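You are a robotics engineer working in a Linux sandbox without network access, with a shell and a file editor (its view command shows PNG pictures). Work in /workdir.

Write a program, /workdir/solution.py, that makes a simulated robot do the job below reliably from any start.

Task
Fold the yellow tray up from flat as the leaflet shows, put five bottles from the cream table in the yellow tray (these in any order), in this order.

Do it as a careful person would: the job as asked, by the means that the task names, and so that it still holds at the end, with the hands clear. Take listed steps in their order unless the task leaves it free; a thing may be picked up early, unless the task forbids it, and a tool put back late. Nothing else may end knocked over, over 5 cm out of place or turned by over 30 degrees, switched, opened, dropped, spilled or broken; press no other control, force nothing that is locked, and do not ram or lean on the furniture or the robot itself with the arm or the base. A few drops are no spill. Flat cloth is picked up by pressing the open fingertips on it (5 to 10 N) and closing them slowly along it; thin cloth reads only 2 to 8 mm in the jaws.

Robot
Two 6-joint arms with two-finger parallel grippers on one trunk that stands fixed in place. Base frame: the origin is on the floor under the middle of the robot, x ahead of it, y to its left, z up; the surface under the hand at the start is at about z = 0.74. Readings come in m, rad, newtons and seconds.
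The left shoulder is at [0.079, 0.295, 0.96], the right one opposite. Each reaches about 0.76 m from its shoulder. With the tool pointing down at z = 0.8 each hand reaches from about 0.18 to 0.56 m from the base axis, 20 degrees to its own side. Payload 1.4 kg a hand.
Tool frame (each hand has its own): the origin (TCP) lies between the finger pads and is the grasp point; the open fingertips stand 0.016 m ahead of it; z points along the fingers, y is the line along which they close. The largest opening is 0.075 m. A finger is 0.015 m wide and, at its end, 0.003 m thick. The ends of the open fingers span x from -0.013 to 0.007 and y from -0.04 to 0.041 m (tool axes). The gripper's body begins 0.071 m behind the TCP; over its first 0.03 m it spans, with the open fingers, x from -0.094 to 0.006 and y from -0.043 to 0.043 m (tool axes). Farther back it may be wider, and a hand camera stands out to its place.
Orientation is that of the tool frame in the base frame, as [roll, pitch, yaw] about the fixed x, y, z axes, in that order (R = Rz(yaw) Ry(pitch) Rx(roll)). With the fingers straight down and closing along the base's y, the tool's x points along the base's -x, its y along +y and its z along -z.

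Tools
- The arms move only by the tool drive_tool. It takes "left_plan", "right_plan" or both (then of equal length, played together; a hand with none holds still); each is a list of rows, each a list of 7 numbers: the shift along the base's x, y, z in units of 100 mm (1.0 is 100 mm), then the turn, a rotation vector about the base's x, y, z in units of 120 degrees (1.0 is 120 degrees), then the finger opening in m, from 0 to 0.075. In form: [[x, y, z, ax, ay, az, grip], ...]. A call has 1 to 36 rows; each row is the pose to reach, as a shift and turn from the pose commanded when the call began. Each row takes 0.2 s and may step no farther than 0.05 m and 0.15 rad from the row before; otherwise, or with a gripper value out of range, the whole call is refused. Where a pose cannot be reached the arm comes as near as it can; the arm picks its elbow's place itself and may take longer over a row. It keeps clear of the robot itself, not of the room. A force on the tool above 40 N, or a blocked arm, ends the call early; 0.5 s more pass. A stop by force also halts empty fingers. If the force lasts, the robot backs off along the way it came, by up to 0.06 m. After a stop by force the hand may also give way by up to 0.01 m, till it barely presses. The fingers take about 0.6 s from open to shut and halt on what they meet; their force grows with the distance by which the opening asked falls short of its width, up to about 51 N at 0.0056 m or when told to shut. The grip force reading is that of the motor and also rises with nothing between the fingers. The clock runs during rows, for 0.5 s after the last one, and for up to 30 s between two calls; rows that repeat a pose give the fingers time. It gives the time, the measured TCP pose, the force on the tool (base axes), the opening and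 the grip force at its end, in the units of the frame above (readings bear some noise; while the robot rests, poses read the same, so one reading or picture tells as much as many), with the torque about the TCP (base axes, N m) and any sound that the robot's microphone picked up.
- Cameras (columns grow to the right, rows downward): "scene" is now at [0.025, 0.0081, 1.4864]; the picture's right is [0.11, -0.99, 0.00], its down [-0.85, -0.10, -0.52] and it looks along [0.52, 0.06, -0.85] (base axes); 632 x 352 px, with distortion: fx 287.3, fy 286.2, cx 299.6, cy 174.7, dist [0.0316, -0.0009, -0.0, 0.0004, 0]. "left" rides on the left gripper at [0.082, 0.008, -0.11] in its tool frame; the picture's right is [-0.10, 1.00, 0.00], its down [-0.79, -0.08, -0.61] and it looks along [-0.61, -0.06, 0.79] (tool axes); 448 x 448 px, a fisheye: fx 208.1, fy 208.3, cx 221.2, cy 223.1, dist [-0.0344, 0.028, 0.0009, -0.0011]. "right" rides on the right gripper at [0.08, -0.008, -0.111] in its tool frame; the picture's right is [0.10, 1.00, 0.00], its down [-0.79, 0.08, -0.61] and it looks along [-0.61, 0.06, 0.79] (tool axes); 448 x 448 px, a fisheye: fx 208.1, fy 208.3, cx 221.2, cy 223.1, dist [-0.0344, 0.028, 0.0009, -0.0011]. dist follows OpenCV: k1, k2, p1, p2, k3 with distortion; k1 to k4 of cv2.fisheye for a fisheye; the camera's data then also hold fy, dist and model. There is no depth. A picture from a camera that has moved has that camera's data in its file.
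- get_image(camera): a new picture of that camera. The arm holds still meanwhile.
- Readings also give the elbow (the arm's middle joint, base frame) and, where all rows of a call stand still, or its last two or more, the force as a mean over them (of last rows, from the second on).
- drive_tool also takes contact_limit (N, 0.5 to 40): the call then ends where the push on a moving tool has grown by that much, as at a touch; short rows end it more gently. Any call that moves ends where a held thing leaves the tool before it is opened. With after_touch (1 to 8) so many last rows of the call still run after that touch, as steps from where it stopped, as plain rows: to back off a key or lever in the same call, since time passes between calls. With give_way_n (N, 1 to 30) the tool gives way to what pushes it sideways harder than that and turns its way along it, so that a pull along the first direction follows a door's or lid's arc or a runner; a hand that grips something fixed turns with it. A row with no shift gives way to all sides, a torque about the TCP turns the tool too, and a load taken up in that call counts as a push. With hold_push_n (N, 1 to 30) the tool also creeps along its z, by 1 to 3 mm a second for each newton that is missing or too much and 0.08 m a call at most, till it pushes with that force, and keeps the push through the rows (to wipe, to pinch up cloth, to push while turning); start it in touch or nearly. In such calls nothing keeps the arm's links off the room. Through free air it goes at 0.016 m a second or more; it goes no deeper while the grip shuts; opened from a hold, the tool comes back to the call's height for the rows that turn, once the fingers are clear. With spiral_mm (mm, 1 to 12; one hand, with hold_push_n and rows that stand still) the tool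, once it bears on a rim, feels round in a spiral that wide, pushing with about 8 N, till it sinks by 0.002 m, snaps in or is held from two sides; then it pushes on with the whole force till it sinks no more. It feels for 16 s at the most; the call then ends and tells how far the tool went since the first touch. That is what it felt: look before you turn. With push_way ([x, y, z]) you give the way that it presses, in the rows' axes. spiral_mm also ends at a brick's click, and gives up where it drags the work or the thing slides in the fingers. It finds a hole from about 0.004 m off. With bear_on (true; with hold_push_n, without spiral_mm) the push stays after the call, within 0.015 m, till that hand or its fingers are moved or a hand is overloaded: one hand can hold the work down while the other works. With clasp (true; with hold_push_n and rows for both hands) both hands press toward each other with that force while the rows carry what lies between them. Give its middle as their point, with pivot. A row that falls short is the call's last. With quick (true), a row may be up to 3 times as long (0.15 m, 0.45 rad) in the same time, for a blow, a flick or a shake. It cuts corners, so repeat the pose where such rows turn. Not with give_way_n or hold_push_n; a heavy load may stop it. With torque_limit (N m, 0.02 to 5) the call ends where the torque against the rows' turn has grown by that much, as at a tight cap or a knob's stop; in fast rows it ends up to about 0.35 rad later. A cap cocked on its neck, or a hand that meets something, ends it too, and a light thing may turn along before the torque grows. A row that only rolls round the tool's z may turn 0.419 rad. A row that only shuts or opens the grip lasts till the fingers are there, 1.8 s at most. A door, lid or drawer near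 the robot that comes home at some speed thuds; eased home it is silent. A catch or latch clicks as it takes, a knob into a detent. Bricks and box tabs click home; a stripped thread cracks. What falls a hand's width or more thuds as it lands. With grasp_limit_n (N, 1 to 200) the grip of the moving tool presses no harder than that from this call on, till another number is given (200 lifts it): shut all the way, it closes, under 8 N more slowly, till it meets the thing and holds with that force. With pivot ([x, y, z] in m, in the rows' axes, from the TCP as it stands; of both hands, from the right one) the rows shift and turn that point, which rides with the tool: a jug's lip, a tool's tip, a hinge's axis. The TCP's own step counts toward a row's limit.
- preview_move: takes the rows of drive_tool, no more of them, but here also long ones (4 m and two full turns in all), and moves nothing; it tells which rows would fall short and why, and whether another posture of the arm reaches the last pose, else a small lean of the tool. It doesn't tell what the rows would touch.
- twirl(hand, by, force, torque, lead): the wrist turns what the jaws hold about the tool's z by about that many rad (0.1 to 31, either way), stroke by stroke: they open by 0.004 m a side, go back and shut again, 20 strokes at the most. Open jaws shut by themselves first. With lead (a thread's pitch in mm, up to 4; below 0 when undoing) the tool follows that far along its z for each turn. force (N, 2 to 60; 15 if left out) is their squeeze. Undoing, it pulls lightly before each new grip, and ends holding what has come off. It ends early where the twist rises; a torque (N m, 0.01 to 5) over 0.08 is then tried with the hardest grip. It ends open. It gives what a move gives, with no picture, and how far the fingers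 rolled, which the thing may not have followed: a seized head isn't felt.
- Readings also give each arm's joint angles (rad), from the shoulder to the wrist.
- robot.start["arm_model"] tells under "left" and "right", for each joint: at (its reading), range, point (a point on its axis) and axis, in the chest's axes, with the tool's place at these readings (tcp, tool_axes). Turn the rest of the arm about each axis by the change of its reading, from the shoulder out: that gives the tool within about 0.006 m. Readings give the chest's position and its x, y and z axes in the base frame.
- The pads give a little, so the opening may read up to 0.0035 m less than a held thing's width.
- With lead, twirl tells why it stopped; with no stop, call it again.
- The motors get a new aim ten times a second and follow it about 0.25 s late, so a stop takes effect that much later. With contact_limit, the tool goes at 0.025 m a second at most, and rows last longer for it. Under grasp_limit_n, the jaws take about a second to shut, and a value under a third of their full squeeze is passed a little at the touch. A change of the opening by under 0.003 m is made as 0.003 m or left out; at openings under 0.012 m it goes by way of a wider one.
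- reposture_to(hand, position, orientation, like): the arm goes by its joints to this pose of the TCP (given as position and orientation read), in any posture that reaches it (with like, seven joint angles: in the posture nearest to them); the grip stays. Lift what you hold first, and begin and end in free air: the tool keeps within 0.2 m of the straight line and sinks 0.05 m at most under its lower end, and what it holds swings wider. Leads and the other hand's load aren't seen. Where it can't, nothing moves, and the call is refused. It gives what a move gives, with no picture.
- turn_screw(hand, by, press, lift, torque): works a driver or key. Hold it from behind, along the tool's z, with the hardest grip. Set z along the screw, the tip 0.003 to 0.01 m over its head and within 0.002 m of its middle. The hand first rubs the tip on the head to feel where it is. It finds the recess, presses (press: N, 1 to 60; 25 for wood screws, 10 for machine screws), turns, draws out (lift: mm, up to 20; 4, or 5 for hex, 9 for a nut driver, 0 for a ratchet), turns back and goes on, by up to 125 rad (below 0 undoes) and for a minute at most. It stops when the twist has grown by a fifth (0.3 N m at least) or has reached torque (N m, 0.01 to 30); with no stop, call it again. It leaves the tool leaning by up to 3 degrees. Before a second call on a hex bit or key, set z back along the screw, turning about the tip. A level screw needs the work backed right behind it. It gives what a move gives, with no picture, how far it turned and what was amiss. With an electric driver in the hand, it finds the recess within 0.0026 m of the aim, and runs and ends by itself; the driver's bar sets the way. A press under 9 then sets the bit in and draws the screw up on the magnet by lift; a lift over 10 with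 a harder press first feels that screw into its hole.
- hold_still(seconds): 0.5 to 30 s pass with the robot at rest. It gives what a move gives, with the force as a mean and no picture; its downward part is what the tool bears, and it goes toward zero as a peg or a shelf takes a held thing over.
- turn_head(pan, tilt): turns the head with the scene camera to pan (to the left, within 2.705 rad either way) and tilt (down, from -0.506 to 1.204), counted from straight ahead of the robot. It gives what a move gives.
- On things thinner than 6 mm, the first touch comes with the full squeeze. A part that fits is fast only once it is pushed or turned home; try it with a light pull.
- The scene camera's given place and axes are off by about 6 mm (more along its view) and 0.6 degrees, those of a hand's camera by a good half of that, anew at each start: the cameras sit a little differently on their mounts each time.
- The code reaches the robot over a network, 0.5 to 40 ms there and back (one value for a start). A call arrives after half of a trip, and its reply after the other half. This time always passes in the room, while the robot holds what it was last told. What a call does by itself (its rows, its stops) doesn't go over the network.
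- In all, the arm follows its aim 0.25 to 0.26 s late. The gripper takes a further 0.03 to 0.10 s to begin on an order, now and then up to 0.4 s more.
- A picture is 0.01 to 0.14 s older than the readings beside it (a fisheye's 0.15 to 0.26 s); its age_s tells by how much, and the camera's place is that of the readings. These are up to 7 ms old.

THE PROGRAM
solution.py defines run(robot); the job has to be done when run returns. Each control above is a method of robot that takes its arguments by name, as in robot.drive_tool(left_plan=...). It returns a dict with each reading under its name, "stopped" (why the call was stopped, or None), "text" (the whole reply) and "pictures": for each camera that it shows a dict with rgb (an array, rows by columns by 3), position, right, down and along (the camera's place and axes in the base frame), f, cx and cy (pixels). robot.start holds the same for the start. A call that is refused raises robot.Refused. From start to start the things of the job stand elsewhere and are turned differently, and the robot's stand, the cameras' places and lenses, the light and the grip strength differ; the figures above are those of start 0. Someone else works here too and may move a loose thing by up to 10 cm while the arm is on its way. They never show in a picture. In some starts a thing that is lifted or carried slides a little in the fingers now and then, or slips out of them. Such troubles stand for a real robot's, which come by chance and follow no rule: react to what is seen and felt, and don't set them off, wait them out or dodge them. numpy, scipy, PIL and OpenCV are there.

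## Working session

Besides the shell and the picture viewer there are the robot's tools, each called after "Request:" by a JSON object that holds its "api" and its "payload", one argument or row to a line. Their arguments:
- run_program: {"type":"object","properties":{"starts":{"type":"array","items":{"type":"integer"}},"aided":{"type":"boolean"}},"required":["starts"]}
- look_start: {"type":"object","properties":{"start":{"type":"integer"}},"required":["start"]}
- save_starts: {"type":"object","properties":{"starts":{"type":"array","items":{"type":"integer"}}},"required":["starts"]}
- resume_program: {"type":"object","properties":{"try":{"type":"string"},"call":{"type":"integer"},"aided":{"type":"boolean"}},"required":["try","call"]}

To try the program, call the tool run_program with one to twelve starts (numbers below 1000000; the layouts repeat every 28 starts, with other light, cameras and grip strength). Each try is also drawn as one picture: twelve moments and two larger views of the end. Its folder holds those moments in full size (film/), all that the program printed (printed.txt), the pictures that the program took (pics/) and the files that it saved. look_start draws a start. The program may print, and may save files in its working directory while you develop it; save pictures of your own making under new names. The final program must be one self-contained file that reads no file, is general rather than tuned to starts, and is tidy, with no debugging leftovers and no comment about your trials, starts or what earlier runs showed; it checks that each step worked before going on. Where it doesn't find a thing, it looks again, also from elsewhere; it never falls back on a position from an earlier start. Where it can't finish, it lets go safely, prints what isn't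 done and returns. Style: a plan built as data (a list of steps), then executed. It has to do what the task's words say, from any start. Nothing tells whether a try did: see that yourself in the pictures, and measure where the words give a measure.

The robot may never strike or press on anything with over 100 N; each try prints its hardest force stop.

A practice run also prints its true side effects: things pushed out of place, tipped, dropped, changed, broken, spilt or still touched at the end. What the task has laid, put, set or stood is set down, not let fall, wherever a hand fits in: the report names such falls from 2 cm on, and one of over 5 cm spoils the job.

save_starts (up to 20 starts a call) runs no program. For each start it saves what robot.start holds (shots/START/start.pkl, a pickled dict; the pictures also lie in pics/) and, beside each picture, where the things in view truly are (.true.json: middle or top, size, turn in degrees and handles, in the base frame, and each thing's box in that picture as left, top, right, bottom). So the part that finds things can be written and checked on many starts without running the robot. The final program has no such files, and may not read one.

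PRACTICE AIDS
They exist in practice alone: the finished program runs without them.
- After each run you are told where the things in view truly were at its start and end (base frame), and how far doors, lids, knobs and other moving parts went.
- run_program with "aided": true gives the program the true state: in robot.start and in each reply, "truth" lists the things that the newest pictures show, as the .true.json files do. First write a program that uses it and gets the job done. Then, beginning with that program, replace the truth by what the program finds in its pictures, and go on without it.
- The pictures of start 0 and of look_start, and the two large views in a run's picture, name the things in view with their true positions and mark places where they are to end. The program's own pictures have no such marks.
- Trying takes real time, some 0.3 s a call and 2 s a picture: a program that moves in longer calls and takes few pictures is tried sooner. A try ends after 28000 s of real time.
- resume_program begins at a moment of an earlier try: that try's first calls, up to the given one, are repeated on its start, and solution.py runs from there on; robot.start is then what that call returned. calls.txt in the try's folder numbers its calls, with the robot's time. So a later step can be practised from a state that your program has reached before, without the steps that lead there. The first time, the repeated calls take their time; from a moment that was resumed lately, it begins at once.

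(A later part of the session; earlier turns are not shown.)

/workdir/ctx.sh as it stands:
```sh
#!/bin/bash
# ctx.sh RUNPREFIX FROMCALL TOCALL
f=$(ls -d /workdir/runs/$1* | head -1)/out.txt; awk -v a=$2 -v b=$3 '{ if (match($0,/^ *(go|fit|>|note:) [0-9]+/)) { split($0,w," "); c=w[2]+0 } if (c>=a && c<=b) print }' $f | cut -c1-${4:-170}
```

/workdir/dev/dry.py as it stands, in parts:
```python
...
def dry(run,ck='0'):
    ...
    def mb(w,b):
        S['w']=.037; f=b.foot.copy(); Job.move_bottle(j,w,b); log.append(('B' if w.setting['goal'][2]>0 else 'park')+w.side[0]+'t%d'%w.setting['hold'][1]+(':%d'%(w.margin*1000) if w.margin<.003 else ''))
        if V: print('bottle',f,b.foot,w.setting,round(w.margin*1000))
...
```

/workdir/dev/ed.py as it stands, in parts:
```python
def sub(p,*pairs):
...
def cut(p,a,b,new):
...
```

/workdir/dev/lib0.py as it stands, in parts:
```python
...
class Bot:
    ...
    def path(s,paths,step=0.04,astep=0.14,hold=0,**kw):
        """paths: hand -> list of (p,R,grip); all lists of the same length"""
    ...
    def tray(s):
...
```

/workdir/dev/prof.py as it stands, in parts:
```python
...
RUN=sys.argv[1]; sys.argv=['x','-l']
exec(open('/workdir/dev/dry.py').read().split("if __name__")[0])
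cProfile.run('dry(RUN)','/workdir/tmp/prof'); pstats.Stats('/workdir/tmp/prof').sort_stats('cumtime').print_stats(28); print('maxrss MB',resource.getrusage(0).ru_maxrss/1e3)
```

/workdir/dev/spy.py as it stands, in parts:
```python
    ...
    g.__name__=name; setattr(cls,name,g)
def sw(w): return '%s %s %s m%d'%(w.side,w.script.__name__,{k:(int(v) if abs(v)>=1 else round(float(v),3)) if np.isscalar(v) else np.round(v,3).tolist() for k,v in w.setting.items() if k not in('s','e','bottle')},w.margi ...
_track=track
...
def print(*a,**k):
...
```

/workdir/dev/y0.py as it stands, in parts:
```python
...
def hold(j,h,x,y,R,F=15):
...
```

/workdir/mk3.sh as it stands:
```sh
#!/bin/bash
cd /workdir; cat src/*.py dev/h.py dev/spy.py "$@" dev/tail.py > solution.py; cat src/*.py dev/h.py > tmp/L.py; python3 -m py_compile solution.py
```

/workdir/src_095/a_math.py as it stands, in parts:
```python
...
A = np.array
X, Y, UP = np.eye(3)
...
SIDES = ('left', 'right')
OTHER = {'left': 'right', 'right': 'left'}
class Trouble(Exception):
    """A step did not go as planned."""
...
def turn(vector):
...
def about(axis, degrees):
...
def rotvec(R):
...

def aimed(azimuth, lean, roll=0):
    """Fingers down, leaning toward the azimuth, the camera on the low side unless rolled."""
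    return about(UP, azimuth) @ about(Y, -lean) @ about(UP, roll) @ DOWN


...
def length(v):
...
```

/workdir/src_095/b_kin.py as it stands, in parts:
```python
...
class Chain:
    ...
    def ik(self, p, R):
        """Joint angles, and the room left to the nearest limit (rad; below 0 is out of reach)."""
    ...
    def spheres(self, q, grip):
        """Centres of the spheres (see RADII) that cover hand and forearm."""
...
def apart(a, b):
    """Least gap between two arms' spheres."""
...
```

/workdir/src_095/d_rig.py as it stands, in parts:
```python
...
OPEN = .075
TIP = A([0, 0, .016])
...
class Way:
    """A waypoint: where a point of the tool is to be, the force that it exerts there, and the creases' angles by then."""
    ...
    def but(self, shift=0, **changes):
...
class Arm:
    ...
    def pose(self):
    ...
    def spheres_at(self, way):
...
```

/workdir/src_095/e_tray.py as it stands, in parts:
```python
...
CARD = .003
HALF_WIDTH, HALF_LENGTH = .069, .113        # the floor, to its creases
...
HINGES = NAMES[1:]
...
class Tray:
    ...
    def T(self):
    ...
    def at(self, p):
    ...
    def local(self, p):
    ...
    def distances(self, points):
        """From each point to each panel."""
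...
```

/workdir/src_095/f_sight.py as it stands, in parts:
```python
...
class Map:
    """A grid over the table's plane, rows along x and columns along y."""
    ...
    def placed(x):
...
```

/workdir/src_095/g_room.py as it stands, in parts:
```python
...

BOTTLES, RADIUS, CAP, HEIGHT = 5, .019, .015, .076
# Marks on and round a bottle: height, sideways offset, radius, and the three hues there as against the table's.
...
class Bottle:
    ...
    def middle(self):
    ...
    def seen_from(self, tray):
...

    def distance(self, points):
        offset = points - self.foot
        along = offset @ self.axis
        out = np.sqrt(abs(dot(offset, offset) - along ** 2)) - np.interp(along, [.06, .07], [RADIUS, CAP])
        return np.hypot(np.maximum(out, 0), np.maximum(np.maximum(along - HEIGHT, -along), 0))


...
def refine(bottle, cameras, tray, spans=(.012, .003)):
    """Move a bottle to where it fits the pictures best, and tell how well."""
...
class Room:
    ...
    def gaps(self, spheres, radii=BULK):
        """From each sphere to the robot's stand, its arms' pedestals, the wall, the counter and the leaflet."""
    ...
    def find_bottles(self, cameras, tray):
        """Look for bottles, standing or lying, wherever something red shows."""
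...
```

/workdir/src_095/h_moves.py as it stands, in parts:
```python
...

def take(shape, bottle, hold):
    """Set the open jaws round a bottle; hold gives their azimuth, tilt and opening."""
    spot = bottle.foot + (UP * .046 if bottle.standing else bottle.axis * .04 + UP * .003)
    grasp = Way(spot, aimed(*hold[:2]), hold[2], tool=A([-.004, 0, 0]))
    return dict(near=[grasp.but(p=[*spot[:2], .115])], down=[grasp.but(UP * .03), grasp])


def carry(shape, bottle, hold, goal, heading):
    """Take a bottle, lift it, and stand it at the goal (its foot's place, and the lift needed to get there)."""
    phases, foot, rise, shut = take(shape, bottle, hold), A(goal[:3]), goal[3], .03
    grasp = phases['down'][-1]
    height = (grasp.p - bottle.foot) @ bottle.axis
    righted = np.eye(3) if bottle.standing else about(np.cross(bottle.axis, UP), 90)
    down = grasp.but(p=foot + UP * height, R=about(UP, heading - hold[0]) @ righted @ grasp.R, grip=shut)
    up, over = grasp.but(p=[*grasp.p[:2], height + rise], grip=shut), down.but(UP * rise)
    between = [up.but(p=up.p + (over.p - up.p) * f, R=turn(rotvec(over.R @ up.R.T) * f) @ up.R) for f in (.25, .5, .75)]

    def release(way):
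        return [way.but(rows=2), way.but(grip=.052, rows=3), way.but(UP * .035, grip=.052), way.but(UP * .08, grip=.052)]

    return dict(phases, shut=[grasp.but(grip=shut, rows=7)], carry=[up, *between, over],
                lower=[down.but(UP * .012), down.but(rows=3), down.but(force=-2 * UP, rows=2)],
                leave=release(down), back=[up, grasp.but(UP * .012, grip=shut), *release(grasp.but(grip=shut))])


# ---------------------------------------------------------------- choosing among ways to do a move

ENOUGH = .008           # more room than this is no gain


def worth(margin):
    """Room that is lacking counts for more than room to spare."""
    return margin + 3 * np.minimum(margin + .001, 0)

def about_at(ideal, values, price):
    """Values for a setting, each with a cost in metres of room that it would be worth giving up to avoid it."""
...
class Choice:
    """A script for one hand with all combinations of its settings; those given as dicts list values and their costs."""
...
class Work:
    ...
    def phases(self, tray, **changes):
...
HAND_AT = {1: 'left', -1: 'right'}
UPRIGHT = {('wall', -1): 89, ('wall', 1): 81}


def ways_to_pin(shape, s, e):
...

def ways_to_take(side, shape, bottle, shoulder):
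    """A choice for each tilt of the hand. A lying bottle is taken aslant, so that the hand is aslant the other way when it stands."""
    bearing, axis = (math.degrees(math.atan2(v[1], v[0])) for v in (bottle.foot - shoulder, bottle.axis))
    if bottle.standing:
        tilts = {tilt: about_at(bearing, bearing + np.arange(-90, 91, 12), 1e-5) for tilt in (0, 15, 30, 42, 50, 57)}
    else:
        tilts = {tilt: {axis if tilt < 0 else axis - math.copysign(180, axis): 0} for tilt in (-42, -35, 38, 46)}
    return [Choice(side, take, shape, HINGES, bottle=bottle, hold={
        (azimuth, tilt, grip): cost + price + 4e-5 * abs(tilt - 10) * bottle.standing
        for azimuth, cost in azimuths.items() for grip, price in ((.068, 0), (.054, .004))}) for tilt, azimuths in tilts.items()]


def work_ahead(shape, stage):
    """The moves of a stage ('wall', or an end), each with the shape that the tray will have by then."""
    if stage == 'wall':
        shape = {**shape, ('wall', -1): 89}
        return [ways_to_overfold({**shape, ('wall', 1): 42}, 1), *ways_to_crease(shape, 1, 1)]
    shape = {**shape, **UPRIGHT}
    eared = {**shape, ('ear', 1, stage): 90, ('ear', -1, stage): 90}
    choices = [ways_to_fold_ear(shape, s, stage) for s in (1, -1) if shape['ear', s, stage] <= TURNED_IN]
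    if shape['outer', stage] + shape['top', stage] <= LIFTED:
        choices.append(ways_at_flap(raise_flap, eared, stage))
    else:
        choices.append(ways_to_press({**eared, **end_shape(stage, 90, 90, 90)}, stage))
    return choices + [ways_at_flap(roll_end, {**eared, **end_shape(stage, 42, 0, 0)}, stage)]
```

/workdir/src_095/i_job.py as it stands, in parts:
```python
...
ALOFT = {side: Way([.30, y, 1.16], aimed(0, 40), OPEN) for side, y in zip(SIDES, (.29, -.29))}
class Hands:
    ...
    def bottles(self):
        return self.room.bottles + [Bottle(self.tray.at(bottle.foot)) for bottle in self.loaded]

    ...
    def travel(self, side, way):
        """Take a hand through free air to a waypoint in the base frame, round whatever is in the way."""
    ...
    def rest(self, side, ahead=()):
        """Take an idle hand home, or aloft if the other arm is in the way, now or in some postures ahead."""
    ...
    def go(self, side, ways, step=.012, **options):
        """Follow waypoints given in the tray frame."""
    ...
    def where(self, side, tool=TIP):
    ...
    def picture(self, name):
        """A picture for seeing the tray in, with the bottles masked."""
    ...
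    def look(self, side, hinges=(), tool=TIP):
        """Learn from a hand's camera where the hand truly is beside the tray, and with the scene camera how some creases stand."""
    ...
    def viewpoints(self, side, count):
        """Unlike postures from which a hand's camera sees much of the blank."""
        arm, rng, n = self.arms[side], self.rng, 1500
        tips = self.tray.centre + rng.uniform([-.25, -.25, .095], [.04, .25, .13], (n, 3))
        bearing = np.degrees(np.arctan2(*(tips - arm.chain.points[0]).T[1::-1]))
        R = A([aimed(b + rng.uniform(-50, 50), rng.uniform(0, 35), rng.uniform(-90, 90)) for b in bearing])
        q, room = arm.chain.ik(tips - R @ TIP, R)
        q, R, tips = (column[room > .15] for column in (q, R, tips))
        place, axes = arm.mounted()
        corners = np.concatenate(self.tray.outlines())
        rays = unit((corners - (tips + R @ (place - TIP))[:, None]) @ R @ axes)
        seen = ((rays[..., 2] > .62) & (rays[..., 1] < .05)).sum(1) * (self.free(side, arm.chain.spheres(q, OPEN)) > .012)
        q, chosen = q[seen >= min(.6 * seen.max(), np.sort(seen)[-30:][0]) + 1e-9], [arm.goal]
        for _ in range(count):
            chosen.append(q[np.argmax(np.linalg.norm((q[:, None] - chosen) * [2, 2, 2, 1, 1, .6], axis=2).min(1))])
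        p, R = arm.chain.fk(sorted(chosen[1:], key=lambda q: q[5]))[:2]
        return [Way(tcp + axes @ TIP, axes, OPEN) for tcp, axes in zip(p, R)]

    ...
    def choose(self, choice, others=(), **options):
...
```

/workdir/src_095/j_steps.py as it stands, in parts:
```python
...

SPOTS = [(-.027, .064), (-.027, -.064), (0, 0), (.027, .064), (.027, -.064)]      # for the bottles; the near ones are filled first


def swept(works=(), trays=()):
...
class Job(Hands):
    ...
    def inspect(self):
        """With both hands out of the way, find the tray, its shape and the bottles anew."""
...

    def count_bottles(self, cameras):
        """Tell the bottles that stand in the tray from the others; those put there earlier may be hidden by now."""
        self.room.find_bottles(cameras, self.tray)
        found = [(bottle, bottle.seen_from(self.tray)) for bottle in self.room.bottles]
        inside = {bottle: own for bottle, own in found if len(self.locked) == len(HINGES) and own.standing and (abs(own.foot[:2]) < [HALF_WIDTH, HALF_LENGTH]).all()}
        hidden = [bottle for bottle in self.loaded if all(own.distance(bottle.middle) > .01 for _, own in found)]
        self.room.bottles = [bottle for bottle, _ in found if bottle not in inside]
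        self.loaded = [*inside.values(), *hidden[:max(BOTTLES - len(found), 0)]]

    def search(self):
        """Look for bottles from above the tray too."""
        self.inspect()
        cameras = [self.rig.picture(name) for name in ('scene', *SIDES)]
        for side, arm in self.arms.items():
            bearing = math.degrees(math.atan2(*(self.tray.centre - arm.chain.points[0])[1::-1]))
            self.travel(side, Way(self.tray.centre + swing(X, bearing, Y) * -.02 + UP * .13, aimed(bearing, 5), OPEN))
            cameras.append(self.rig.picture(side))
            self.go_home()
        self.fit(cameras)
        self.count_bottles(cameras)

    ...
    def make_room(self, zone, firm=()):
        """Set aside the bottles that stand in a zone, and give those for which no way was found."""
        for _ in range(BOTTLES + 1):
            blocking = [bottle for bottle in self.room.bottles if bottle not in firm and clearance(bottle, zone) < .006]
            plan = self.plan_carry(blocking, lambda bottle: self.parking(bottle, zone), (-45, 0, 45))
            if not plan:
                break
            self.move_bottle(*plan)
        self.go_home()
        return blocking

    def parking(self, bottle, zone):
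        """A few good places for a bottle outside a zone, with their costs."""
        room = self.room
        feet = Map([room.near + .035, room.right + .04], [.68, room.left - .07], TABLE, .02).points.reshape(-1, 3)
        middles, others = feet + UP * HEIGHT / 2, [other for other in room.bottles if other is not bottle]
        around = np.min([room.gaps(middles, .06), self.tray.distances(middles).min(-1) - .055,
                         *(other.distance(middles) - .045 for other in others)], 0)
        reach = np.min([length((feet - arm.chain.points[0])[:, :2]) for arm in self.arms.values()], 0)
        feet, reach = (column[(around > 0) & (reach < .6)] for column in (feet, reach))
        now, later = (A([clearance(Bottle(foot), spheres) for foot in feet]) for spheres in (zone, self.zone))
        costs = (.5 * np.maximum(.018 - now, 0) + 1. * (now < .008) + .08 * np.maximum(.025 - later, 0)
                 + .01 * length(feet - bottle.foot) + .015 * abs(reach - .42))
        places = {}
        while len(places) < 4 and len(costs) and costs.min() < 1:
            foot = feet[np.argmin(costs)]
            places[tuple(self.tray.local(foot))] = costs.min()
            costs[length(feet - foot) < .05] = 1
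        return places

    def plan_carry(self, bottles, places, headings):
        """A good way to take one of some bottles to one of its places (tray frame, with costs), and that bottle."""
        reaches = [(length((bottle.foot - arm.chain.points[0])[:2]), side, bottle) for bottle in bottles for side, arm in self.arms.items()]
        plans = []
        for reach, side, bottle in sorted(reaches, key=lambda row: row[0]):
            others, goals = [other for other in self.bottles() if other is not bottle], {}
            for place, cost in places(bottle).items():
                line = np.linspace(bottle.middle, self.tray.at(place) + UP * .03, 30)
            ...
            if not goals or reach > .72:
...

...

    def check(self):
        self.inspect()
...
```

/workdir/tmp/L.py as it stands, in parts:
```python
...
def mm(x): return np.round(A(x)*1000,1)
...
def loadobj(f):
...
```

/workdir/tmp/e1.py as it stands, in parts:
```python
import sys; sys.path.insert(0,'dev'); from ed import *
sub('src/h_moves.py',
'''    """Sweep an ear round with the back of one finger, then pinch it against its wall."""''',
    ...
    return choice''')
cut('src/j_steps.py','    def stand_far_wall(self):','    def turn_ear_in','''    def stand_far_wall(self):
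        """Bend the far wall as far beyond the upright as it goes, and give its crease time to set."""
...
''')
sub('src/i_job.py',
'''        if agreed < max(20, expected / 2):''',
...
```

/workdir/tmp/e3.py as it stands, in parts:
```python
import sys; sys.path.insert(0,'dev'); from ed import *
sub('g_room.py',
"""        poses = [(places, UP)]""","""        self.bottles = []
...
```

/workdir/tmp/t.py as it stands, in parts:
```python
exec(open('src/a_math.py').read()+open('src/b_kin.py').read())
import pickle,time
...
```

```bash
cd /workdir; ./ctx.sh 092_start39 290 335 190 | grep -v "   go"; echo; ./ctx.sh 094_start56 375 430 190 | grep -v "   go"
```

```text
  fit 294 OK [[125, 99]] moved [0.9 3.6] -0.3  | 
CHECKPOINT 14 call 296
## 15 put bottle 2 in the tray t=731.1
 > 296 left carry {'goal': [-0.027, -0.064, 0.003, 0.095], 'azimuth': 16, 'tilt': 15, 'heading': 0.0, 'grip': 0.068} m7 [0.424 0.363] 
  fit 302 OK [[139, 115]] moved [ 0.2 -6. ] 0.4  | 
CHECKPOINT 15 call 304
## 16 put bottle 3 in the tray t=768.8
 > 304 right carry {'goal': [0.027, -0.064, 0.003, 0.068], 'azimuth': 12, 'tilt': 0.0, 'heading': 0.0, 'grip': 0.068} m7 [ 0.475 -0.254] 
  fit 311 OK [[89, 63]] moved [-3.4  1.3] 0.6  | 
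CHECKPOINT 16 call 313
## 17 put bottle 4 in the tray t=804.2
 > 313 left carry {'goal': [0.027, 0.064, 0.003, 0.068], 'azimuth': 1, 'tilt': 0.0, 'heading': 0.0, 'grip': 0.068} m7 [0.494 0.407] 
  fit 320 FAIL [[83, 34]] moved [0. 0.] 0.0  | 
!! TROUBLE 17 call 322 the left camera does not show the tray as expected | w+=90 e++=90 e+-=90 w-=90 e-+=90 e--=90 o+=90 t+=90 i+=90 o-=90 t-=90 i-=90 | w+=89 w-=91 e++=90 e-+=90 o+=89 t+=9
  fit 326 OK [[114, 92], [119, 95], [116, 94]] moved [5.8 3.3] -0.5  | 
  bottles [[0.49, 0.41], [0.6, -0.23], [0.41, 0.08], [0.45, -0.05], [0.39, -0.05]]
  loaded [[-21.0, 64.0], [28.0, -66.0], [-24.0, -69.0]]
## 17 put bottle 4 in the tray t=852.0
 > 326 left carry {'goal': [0.027, 0.064, 0.003, 0.068], 'azimuth': -15, 'tilt': 0.0, 'heading': 0.0, 'grip': 0.068} m7 [0.49  0.408] 
  fit 332 OK [[87, 53]] moved [-3.1  2.9] -0.2  | 
CHECKPOINT 17 call 334
## 18 put bottle 5 in the tray t=890.7
 > 334 right carry {'goal': [0.0, 0.0, 0.003, 0.095], 'azimuth': 14, 'tilt': 30, 'heading': 20, 'grip': 0.068} m0 [ 0.595 -0.229] 

  fit 375 OK [[85, 67]] moved [-1.2 -0.4] 0.1  | 
CHECKPOINT 13 call 378
## 14 put bottle 1 in the tray t=930.3
 > 378 left carry {'hold': [27.235, 15.0, 0.068], 'goal': [-0.027, 0.064, 0.003, 0.068], 'heading': 0.0} m7 [0.353 0.394] 
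  fit 385 OK [[132, 110]] moved [-1.8  0.6] -0.5  | 
CHECKPOINT 14 call 387
## 15 put bottle 2 in the tray t=955.1
 > 387 right carry {'hold': [27.247, 15.0, 0.068], 'goal': [-0.027, -0.064, 0.003, 0.068], 'heading': 0.0} m7 [ 0.379 -0.2  ] 
  fit 394 OK [[128, 106]] moved [-1.2 -0.5] 0.6  | 
CHECKPOINT 15 call 396
## 16 put bottle 3 in the tray t=977.5
 > 396 right carry {'hold': [21.558, 15.0, 0.068], 'goal': [0.027, -0.064, 0.003, 0.068], 'heading': 0.0} m7 [ 0.499 -0.204] 
  fit 402 OK [[91, 59]] moved [-2.9  1.2] -0.1  | 
CHECKPOINT 16 call 404
## 17 put bottle 4 in the tray t=998.4
 > 404 left carry {'hold': [2.389, 0.0, 0.068], 'goal': [0.0, 0.0, 0.003, 0.095], 'heading': 20} m4 [0.443 0.417] 
  fit 411 FAIL [[93, 44]] moved [0. 0.] 0.0  | 
!! TROUBLE 17 call 413 the left camera does not show the tray as expected | w+=90 e++=90 e+-=90 w-=90 e-+=90 e--=90 o+=90 t+=90 i+=90 o-=90 t-=90 i-=90 | w+=89 w-=91 e++=90 e-+=90 o+=89 t+=9
  fit 417 OK [[90, 76], [110, 95], [125, 103]] moved [ 7.4 -1.5] -0.0  | 
  bottles [[0.44, 0.42], [0.63, 0.34], [0.42, 0.18], [0.39, 0.05]]
  loaded [[-29.0, 63.0], [-24.0, -66.0], [27.0, -64.0]]
## 17 put bottle 4 in the tray t=1034.1
 > 417 left carry {'hold': [13.804, 30.0, 0.068], 'goal': [0.027, 0.064, 0.003, 0.068], 'heading': 0.0} m5 [0.63  0.344] 
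  fit 423 OK [[115, 87]] moved [-1.6  1.8] -0.2  | 
CHECKPOINT 17 call 425
## 18 put bottle 5 in the tray t=1056.5
 > 425 left carry {'hold': [110.901, 30.0, 0.068], 'goal': [0.0, 0.0, 0.003, 0.095], 'heading': -20} m1 [0.444 0.42 ] 
```

```bash
cd /workdir; python3 - <<'E'
import sys; sys.path.insert(0,'dev')
from ed import *
sub('a_math.py','''def aimed(azimuth''','''def bearing(v):
    return np.degrees(np.arctan2(v[..., 1], v[..., 0]))


def aimed(azimuth''')
sub('i_job.py','''        bearing = np.degrees(np.arctan2(*(tips - arm.chain.points[0]).T[1::-1]))
        R = A([aimed(b + rng.uniform(-50, 50), rng.uniform(0, 35), rng.uniform(-90, 90)) for b in bearing])
''','''        R = A([aimed(b + rng.uniform(-50, 50), rng.uniform(0, 35), rng.uniform(-90, 90)) for b in bearing(tips - arm.chain.points[0])])
''','''[Bottle(self.tray.at(bottle.foot)) for bottle in self.loaded]''','''[bottle.placed(self.tray) for bottle in self.loaded]''')
sub('g_room.py','''    def distance(self, points):''','''    def placed(self, tray):
        return Bottle(tray.at(self.foot), tray.T @ self.axis)

    def distance(self, points):''')
cut('h_moves.py','def take(shape','# ---------------------------------------------------------------- choosing','''def take(shape, bottle, hold):
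    """Set the open jaws round a bottle. The hold is their azimuth (from its axis, if it lies), tilt, lean round it and opening."""
    azimuth, tilt, lean, grip = hold
    spot, R = bottle.foot + bottle.axis * .046, aimed(azimuth, tilt)
    if not bottle.standing:
        R = about(bottle.axis, lean) @ about(UP, bearing(bottle.axis)) @ R
        spot = spot + about(bottle.axis, lean) @ UP * (.003 + 2.5e-4 * abs(lean))
    grasp = Way(spot, R, grip, tool=A([-.004, 0, 0]))
    return dict(near=[grasp.but(p=[*spot[:2], .115])], down=[grasp.but(UP * .03), grasp])


def carry(shape, bottle, hold, goal, heading):
    """Take a bottle and set it down. The goal is how it is then to stand or lie, and the lift needed to get it there."""
    phases, (target, rise), shut = take(shape, bottle, hold), goal, .03
    grasp = phases['down'][-1].but(grip=shut)
    if target.standing:
        righted = np.eye(3) if bottle.standing else about(np.cross(bottle.axis, UP), 90)
        Q = about(UP, heading + 90 - bearing(righted @ grasp.R[:, 1])) @ righted
    else:
        Q = about(UP, bearing(target.axis) - bearing(bottle.axis))
    down = grasp.but(p=target.foot + Q @ (grasp.p - bottle.foot), R=Q @ grasp.R)
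    up, over = (way.but(p=[*way.p[:2], .046 + rise], force=WEIGHT * UP) for way in (grasp, down))
    between = [up.but(p=up.p + (over.p - up.p) * f, R=turn(rotvec(Q) * f) @ up.R) for f in (.25, .5, .75)]

    def release(way):
        return [way.but(rows=2), way.but(grip=.052, rows=3), way.but(UP * .035, grip=.052), way.but(UP * .08, grip=.052)]

    return dict(phases, shut=[grasp.but(rows=7)], carry=[up, *between, over],
                lower=[down.but(UP * .012, force=over.force), down.but(rows=3), down.but(force=-2 * UP, rows=2)],
                leave=release(down), back=[up, grasp.but(UP * .012), *release(grasp)])


''')
cut('h_moves.py','def ways_to_take','def work_ahead','''def ways_to_take(side, shape, bottle, shoulder):
    """A choice for each tilt of the hand."""
    if bottle.standing:
        ahead = bearing(bottle.foot - shoulder)
        tables = [{(azimuth, tilt, 0): cost + 4e-5 * abs(tilt - 10) for azimuth, cost in about_at(ahead, ahead + np.arange(-90, 91, 12), 1e-5).items()}
                  for tilt in (0, 15, 30, 42, 50, 57)]
    else:
        tables = [{(azimuth, tilt, lean): 2e-4 * abs(lean) for lean in (0, -22, 22)}
                  for azimuth, tilt in (*RIGHTING, *itertools.product((0, 180), (-20, 5, 30)))]
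    return [Choice(side, take, shape, HINGES, bottle=bottle, hold={
        (*hold, grip): cost + price for hold, cost in table.items() for grip, price in ((.068, 0), (.054, .004))}) for table in tables]


''')
sub('h_moves.py','''UPRIGHT = {('wall', -1): 89, ('wall', 1): 81}
''','''UPRIGHT = {('wall', -1): 89, ('wall', 1): 81}
RIGHTING = [(0, -35), (180, 45)]        # holds on a lying bottle that leave the hand clear of the table once it stands
''')
sub('g_room.py','BOTTLES, RADIUS, CAP, HEIGHT = 5, .019, .015, .076','BOTTLES, RADIUS, CAP, HEIGHT, WEIGHT = 5, .019, .015, .076, 1.1')
sub('j_steps.py','''            bearing = math.degrees(math.atan2(*(self.tray.centre - arm.chain.points[0])[1::-1]))
            self.travel(side, Way(self.tray.centre + swing(X, bearing, Y) * -.02 + UP * .13, aimed(bearing, 5), OPEN))
''','''            ahead = bearing(self.tray.centre - arm.chain.points[0])
            self.travel(side, Way(self.tray.centre - swing(X, ahead, Y) * .02 + UP * .13, aimed(ahead, 5), OPEN))
''','''SPOTS = [(-.027, .064), (-.027, -.064), (0, 0), (.027, .064), (.027, -.064)]      # for the bottles; the near ones are filled first
''','''SPOTS = [(-.027, .064), (-.027, -.064), (0, 0), (.027, .064), (.027, -.064)]
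SPARE_SPOTS = list(itertools.product((-.036, 0, .036), (-.07, -.035, 0, .035, .07)))
''')
cut('j_steps.py','    def count_bottles','    def search','''    def in_tray(self, bottle):
        return len(self.locked) == len(HINGES) and (abs(self.tray.local(bottle.middle)[:2]) < [HALF_WIDTH, HALF_LENGTH]).all()

    def count_bottles(self, cameras):
        """Tell the bottles that still stand where they were put in the tray from the others; some may be hidden by now."""
        self.room.find_bottles(cameras, self.tray)
        found = {bottle: bottle.seen_from(self.tray) for bottle in self.room.bottles}
        stayed = {bottle: own for bottle, own in found.items() if own.standing and self.in_tray(bottle)
                  and any(put.distance(own.middle) < .005 for put in self.loaded)}
        hidden = [put for put in self.loaded if all(own.distance(put.middle) > .01 for own in found.values())]
        self.room.bottles = [bottle for bottle in found if bottle not in stayed]
        self.loaded = [*stayed.values(), *hidden[:max(BOTTLES - len(found), 0)]]

''')
sub('j_steps.py','''            plan = self.plan_carry(blocking, lambda bottle: self.parking(bottle, zone), (-45, 0, 45))
''','''            plan = self.plan_aside(blocking, zone)
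''','for _ in range(BOTTLES + 1):\n            blocking','for _ in range(BOTTLES + 2):\n            blocking','''            places[tuple(self.tray.local(foot))] = costs.min()
''','''            places[Bottle(foot).seen_from(self.tray)] = costs.min()
''','''"""A few good places for a bottle outside a zone, with their costs."""''','''"""A few good places to stand a bottle outside a zone (tray frame), with their costs."""''',
'''    def parking(self, bottle, zone):''','''    def parking(self, bottle, zone, rim=.035):''','Map([room.near + .035, room.right + .04]','Map([room.near + rim, room.right + .04]')
cut('j_steps.py','    def plan_carry','    def check','''    def beds(self, bottle, zone):
        """Ways to lay a bottle down outside a zone, well off the table's edge, from which it can be stood up."""
        beds = {Bottle(place.foot + UP * RADIUS - axis * HEIGHT / 2, axis): cost for place, cost in self.parking(bottle, zone, .08).items()
                for axis in (swing(X, heading, Y) for heading in range(0, 360, 30))}
        return {bed: cost for bed, cost in beds.items()
                if any(hold[:3] == (*righting, 0) for side in SIDES for hold in self.holds(side, bottle, bed, .004) for righting in RIGHTING)}

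    def spots(self, bottle):
        """The free places in the tray; the near ones are filled first."""
        others = [other.seen_from(self.tray) for other in self.bottles() if other is not bottle]
        for table in (SPOTS, SPARE_SPOTS):
            free = [(v, u) for v, u in table if all(other.distance(A([v, u, .03])) > RADIUS + .005 for other in others)]
            if free:
                return {Bottle([v, u, CARD]): .11 * (v - min(free)[0]) for v, u in free}
        return {}

    def around(self, side, bottle):
        """What a hand has to keep clear of while it moves a bottle."""
        return dict(others=[self.arms[OTHER[side]].spheres_at(ALOFT[OTHER[side]])], loose=(),
                    firm=[other for other in self.bottles() if other is not bottle])

    def holds(self, side, bottle, place, least):
        """The holds that a hand can get on a bottle at a place with the least margin given, and their costs."""
        choices = ways_to_take(side, self.tray.angles, place, self.tray.local(self.arms[side].chain.points[0]))
        takes = [self.choose(choice, **self.around(side, bottle)) for choice in choices]
        return {work.setting['hold']: work.cost for work in takes if work.margin > least}

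    def plan_carry(self, bottles, places, headings):
        """A good way to take one of some bottles to one of its places, and that bottle."""
        reaches = [(length((bottle.foot - arm.chain.points[0])[:2]), side, bottle) for bottle in bottles for side, arm in self.arms.items()]
        plans, places = [], functools.cache(places)
        for reach, side, bottle in sorted(reaches, key=lambda row: row[0]):
            own, around, goals = bottle.seen_from(self.tray), self.around(side, bottle), {}
            holds = reach < .72 and self.holds(side, bottle, own, -.004)
            if not holds or not places(bottle):
                continue
            for place, cost in places(bottle).items():
                line = np.linspace(bottle.middle, self.tray.at(place.middle), 30)
                rise = (.1 if any(other.distance(line).min() < RADIUS + .008 for other in around['firm'])
                        else .075 if self.tray.distances(line).min() < .042 else .025)
                goals[place, rise] = cost + .02 * rise
            choice = Choice(side, carry, self.tray.angles, HINGES, bottle=own, hold=holds, goal=goals, heading=about_at(0, headings, 1e-5))
            plans.append((self.choose(choice, **around), bottle))
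            if plans[-1][0].merit > min(ENOUGH - .003 - choice.costs.min(), .003) and plans[-1][0].margin > .004:
                break
        return max((plan for plan in plans if plan[0].margin > -.004), key=lambda plan: plan[0].merit, default=None)

    def plan_aside(self, bottles, zone):
        """Plan to set a bottle down outside a zone. A lying one is stood up, or else laid where that can be done."""
        standing, lying = ([bottle for bottle in bottles if bottle.standing == upright] for upright in (True, False))
        return (self.plan_carry(standing, functools.partial(self.parking, zone=zone), (-45, 0, 45))
                or self.plan_carry(lying, functools.partial(self.parking, zone=zone), range(-150, 151, 30))
                or self.plan_carry(lying, functools.partial(self.beds, zone=zone), (0,)))

    def plan_loading(self, bottles):
        """Plan to stand a bottle in the tray, or where that cannot be done in one go, to set it down elsewhere first."""
        return (self.plan_carry([bottle for bottle in bottles if bottle.standing], self.spots, (-20, 0, 20))
                or self.plan_aside(bottles, A([[*bottle.middle, .04] for bottle in bottles])))

    def move_bottle(self, work, bottle):
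        side, arm, (target, rise) = work.side, self.arms[work.side], work.setting['goal']
        self.rest(OTHER[side], work.spheres)
        arm.error = np.zeros(3)
        self.travel(side, self.tray.place(work.phases(self.tray)['near'])[0])
        if refine(bottle, [self.rig.picture(side)], self.tray, (.016, .004)) < .45:
            raise Trouble('the bottle is no longer there')
        ways = work.phases(self.tray, bottle=bottle.seen_from(self.tray))
        self.go(side, ways['near'] + ways['down'])
        self.go(side, ways['shut'], grasp_limit_n=25)
        if not .032 < arm.width < .041:
            raise Trouble('the bottle is not between the fingers')
        inside, below = self.in_tray(target.placed(self.tray)), min(self.where(side, ways['shut'][0].tool)[2] - ways['shut'][0].p[2], 0)
        try:
            self.go(side, ways['carry'], .02, carrying=True)
            if inside:
                bottle.foot = self.tray.at(target.foot) + UP * rise
                self.look(side)
            self.go(side, [way.but(UP * below) for way in ways['lower']], .01, carrying=True)
        except Trouble:
            if arm.width > .033:
                here = Way(self.where(side), self.tray.T.T @ arm.pose()[1], arm.grip)
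                self.go(side, [here.but(p=[*here.p[:2], ways['back'][0].p[2] - TIP[2]]), *ways['back']])
            raise
        self.go(side, [way.but(UP * below) for way in ways['leave']], grasp_limit_n=200)
        self.room.bottles.remove(bottle)
        if inside:
            self.loaded.append(target)
        else:
            self.room.bottles.append(target.placed(self.tray))

    def load(self, count):
        """Have this many bottles stand in the tray. One that has fallen in it or over is seen to first."""
        if self.hold:
            self.inspect()
        self.zone = self.zone[:0]
        for _ in range(6):
            if not self.room.bottles and len(self.loaded) < count:
                self.search()
            if len(self.loaded) >= count:
                return
            plan = self.plan_loading(list(filter(self.in_tray, self.room.bottles))) or self.plan_loading(self.room.bottles)
            if not plan:
                break
            self.move_bottle(*plan)
        raise Trouble('no way was found to move a bottle' if self.room.bottles else 'no more bottles were found')

''')
sub('j_steps.py','One that has fallen in it or over is seen to first.','One that has fallen into it is seen to first.')
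sub('dev/spy.py',"if np.isscalar(v) else np.round(v,3).tolist()","if np.isscalar(v) else (v[0].foot.round(3).tolist(),'S' if v[0].standing else 'L%d'%bearing(v[0].axis),v[1]) if k=='goal' else np.round(v,3).tolist()")
sub('dev/dry.py',"('B' if w.setting['goal'][2]>0 else 'park')","('B' if j.in_tray(w.setting['goal'][0].placed(j.tray)) else 'park' if w.setting['goal'][0].standing else 'lay')")
E
python3 --version; ./mk3.sh dev/z3.py
cat > dev/q43.py <<'E'
exec(open('/workdir/dev/u.py').read())
exec(open('/workdir/dev/spy.py').read().split('_track=track')[0])
class R:
    class Refused(Exception): pass
j=load(R(),'095_start53','17'); d=loadobj('/workdir/runs/095_start53/x_367.pkl'); j.tray=d['tray']; j.room=d['room']
print([(b.foot,b.axis) for b in j.room.bottles])
for k in range(5):
    t=time.time(); p=j.plan_loading(j.room.bottles)
    if not p: print('none'); break
    w,b=p; print(sw(w),'%.1fs'%(time.time()-t)); tg=w.setting['goal'][0]; j.room.bottles.remove(b)
    if j.in_tray(tg.placed(j.tray)): break
    j.room.bottles.append(tg.placed(j.tray))
E
python3 dev/q43.py
```

```text
Python 3.13.15
[(array([ 0.4474, -0.1354,  0.759 ]), array([ 0.1907, -0.9817,  0.    ]))]
none
```

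```bash
cd /workdir; cat > dev/q44.py <<'E'
exec(open('/workdir/dev/u.py').read())
exec(open('/workdir/dev/spy.py').read().split('_track=track')[0])
class R:
    class Refused(Exception): pass
j=load(R(),'095_start53','17'); d=loadobj('/workdir/runs/095_start53/x_367.pkl'); j.tray=d['tray']; j.room=d['room']
b=j.room.bottles[0]; print(j.room.right,j.room.near,j.tray.centre,j.tray.yaw)
for side in SIDES:
  ch=j.arms[side].chain
  for c in ways_to_take(side,j.tray.angles,b.seen_from(j.tray),j.tray.local(ch.points[0])):
    q,room=ch.ik(j.tray.at(c.p),j.tray.T@c.R); sp=ch.spheres(q,c.grip)
    for i,s in enumerate(c.settings):
        if s['hold'][2:]==(0,.068): print(side,s['hold'],'own',mm(c.own[i]),'reach',mm(room[i].min()/10),'room',mm(j.room.gaps(sp[i]).min()),np.argmin(j.room.gaps(sp[i]).min(0)),'arm',mm(apart(sp[i],j.arms[OTHER[side]].spheres_at(ALOFT[OTHER[side]])).min()))
print(j.parking(b,A([[*b.middle,.04]])))
E
python3 dev/q44.py; python3 - <<'E'
import json,glob
for n in (25,):
  for f in glob.glob(f'/workdir/shots/{n}/pics/*scene*.true.json'):
    d=json.load(open(f)); d=d if isinstance(d,list) else d['things']
    for t in d:
        if 'tray' not in t['name']: print({k:v for k,v in t.items() if k in('name','centre','size','top')})
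E
```

```text
-0.20144167499483423 0.3787256729105819 [0.4843 0.1091 0.74  ] -7.045715963680071
left (0, -35, 0, 0.068) own 0.7 reach -251.8 room 47.2 54 arm 156.4
left (180, 45, 0, 0.068) own 8.5 reach -229.2 room 61.9 53 arm 151.2
left (0, -20, 0, 0.068) own 18.9 reach -209.3 room 32.6 54 arm 143.6
left (0, 5, 0, 0.068) own 27.4 reach -125.3 room 35.6 44 arm 144.4
left (0, 30, 0, 0.068) own 23.1 reach -33.1 room -8.4 37 arm 167.8
left (180, -20, 0, 0.068) own 18.9 reach -52.9 room -2.9 53 arm 192.8
left (180, 5, 0, 0.068) own 27.4 reach -93.0 room -22.9 53 arm 159.1
left (180, 30, 0, 0.068) own 23.1 reach -181.8 room 20.3 53 arm 146.5
right (0, -35, 0, 0.068) own 0.7 reach 50.6 room -56.0 54 arm 456.1
right (180, 45, 0, 0.068) own 8.5 reach 32.7 room -38.7 47 arm 469.2
right (0, -20, 0, 0.068) own 18.9 reach 54.4 room -41.0 47 arm 424.3
right (0, 5, 0, 0.068) own 27.4 reach 44.9 room -28.0 44 arm 388.7
right (0, 30, 0, 0.068) own 23.1 reach 24.1 room -17.6 37 arm 369.9
right (180, -20, 0, 0.068) own 18.9 reach 41.2 room -2.8 53 arm 332.8
right (180, 5, 0, 0.068) own 27.4 reach 52.2 room -34.0 53 arm 388.6
right (180, 30, 0, 0.068) own 23.1 reach 47.0 room -34.0 53 arm 444.2
{<__main__.Bottle object at 0x7f2b225f5970>: np.float64(0.0007264118135820384), <__main__.Bottle object at 0x7f2b225f5790>: np.float64(0.0013490910486737332), <__main__.Bottle object at 0x7f2b225f55b0>: np.float64(0.0017181144411775886), <__main__.Bottle object at 0x7f2b225f5730>: np.float64(0.0025030446939921605)}
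{'name': 'bottle', 'centre': [0.679, 0.47, 0.778], 'size': [0.038, 0.038, 0.076]}
{'name': 'bottle', 'centre': [0.489, -0.06, 0.778], 'size': [0.038, 0.038, 0.076]}
{'name': 'bottle', 'centre': [0.669, 0.395, 0.778], 'size': [0.038, 0.038, 0.076]}
{'name': 'bottle', 'centre': [0.611, -0.093, 0.778], 'size': [0.038, 0.038, 0.076]}
{'name': 'bottle', 'centre': [0.515, 0.504, 0.778], 'size': [0.038, 0.038, 0.076]}
{'name': 'deer card', 'centre': [0.453, -0.302, 0.824], 'size': [0.077, 0.001, 0.118]}
{'name': 'fish card', 'centre': [0.515, -0.38, 0.824], 'size': [0.077, 0.001, 0.118]}
{'name': 'car card', 'centre': [0.571, -0.458, 0.824], 'size': [0.077, 0.001, 0.118]}
```

```bash
cd /workdir; cat > dev/q45.py <<'E'
exec(open('/workdir/dev/u.py').read())
exec(open('/workdir/dev/spy.py').read().split('_track=track')[0])
class R:
    class Refused(Exception): pass
j=load(R(),'095_start53','17'); d=loadobj('/workdir/runs/095_start53/x_367.pkl'); j.tray=d['tray']; j.room=d['room']
b=j.room.bottles[0]; z=A([[*b.middle,.04]])
print([(p.placed(j.tray).foot.round(3),c) for p,c in j.parking(b,z,.08).items()])
t=time.time(); beds=j.beds(b,z); print(time.time()-t,[(p.placed(j.tray).middle.round(3),int(bearing(p.axis))) for p,c in beds.items()])
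for side in SIDES: print(side,j.holds(side,b,b.seen_from(j.tray),-.004))
E
python3 dev/q45.py
```

```text
[(array([ 0.459, -0.081,  0.74 ]), np.float64(0.0011045089236179934)), (array([ 0.519, -0.121,  0.74 ]), np.float64(0.0018352435764461528)), (array([ 0.559, -0.161,  0.74 ]), np.float64(0.0026232188281309007)), (array([ 0.559, -0.081,  0.74 ]), np.float64(0.00311972792532284))]
8.66781210899353 [(array([ 0.459, -0.081,  0.759]), 180), (array([ 0.459, -0.081,  0.759]), -149), (array([ 0.459, -0.081,  0.759]), -120), (array([ 0.519, -0.121,  0.759]), 180), (array([ 0.519, -0.121,  0.759]), -149), (array([ 0.559, -0.161,  0.759]), 150), (array([ 0.559, -0.161,  0.759]), 180), (array([ 0.559, -0.081,  0.759]), 180), (array([ 0.559, -0.081,  0.759]), -149)]
left {}
right {(180, -20, 0, 0.068): np.float64(0.0)}
```

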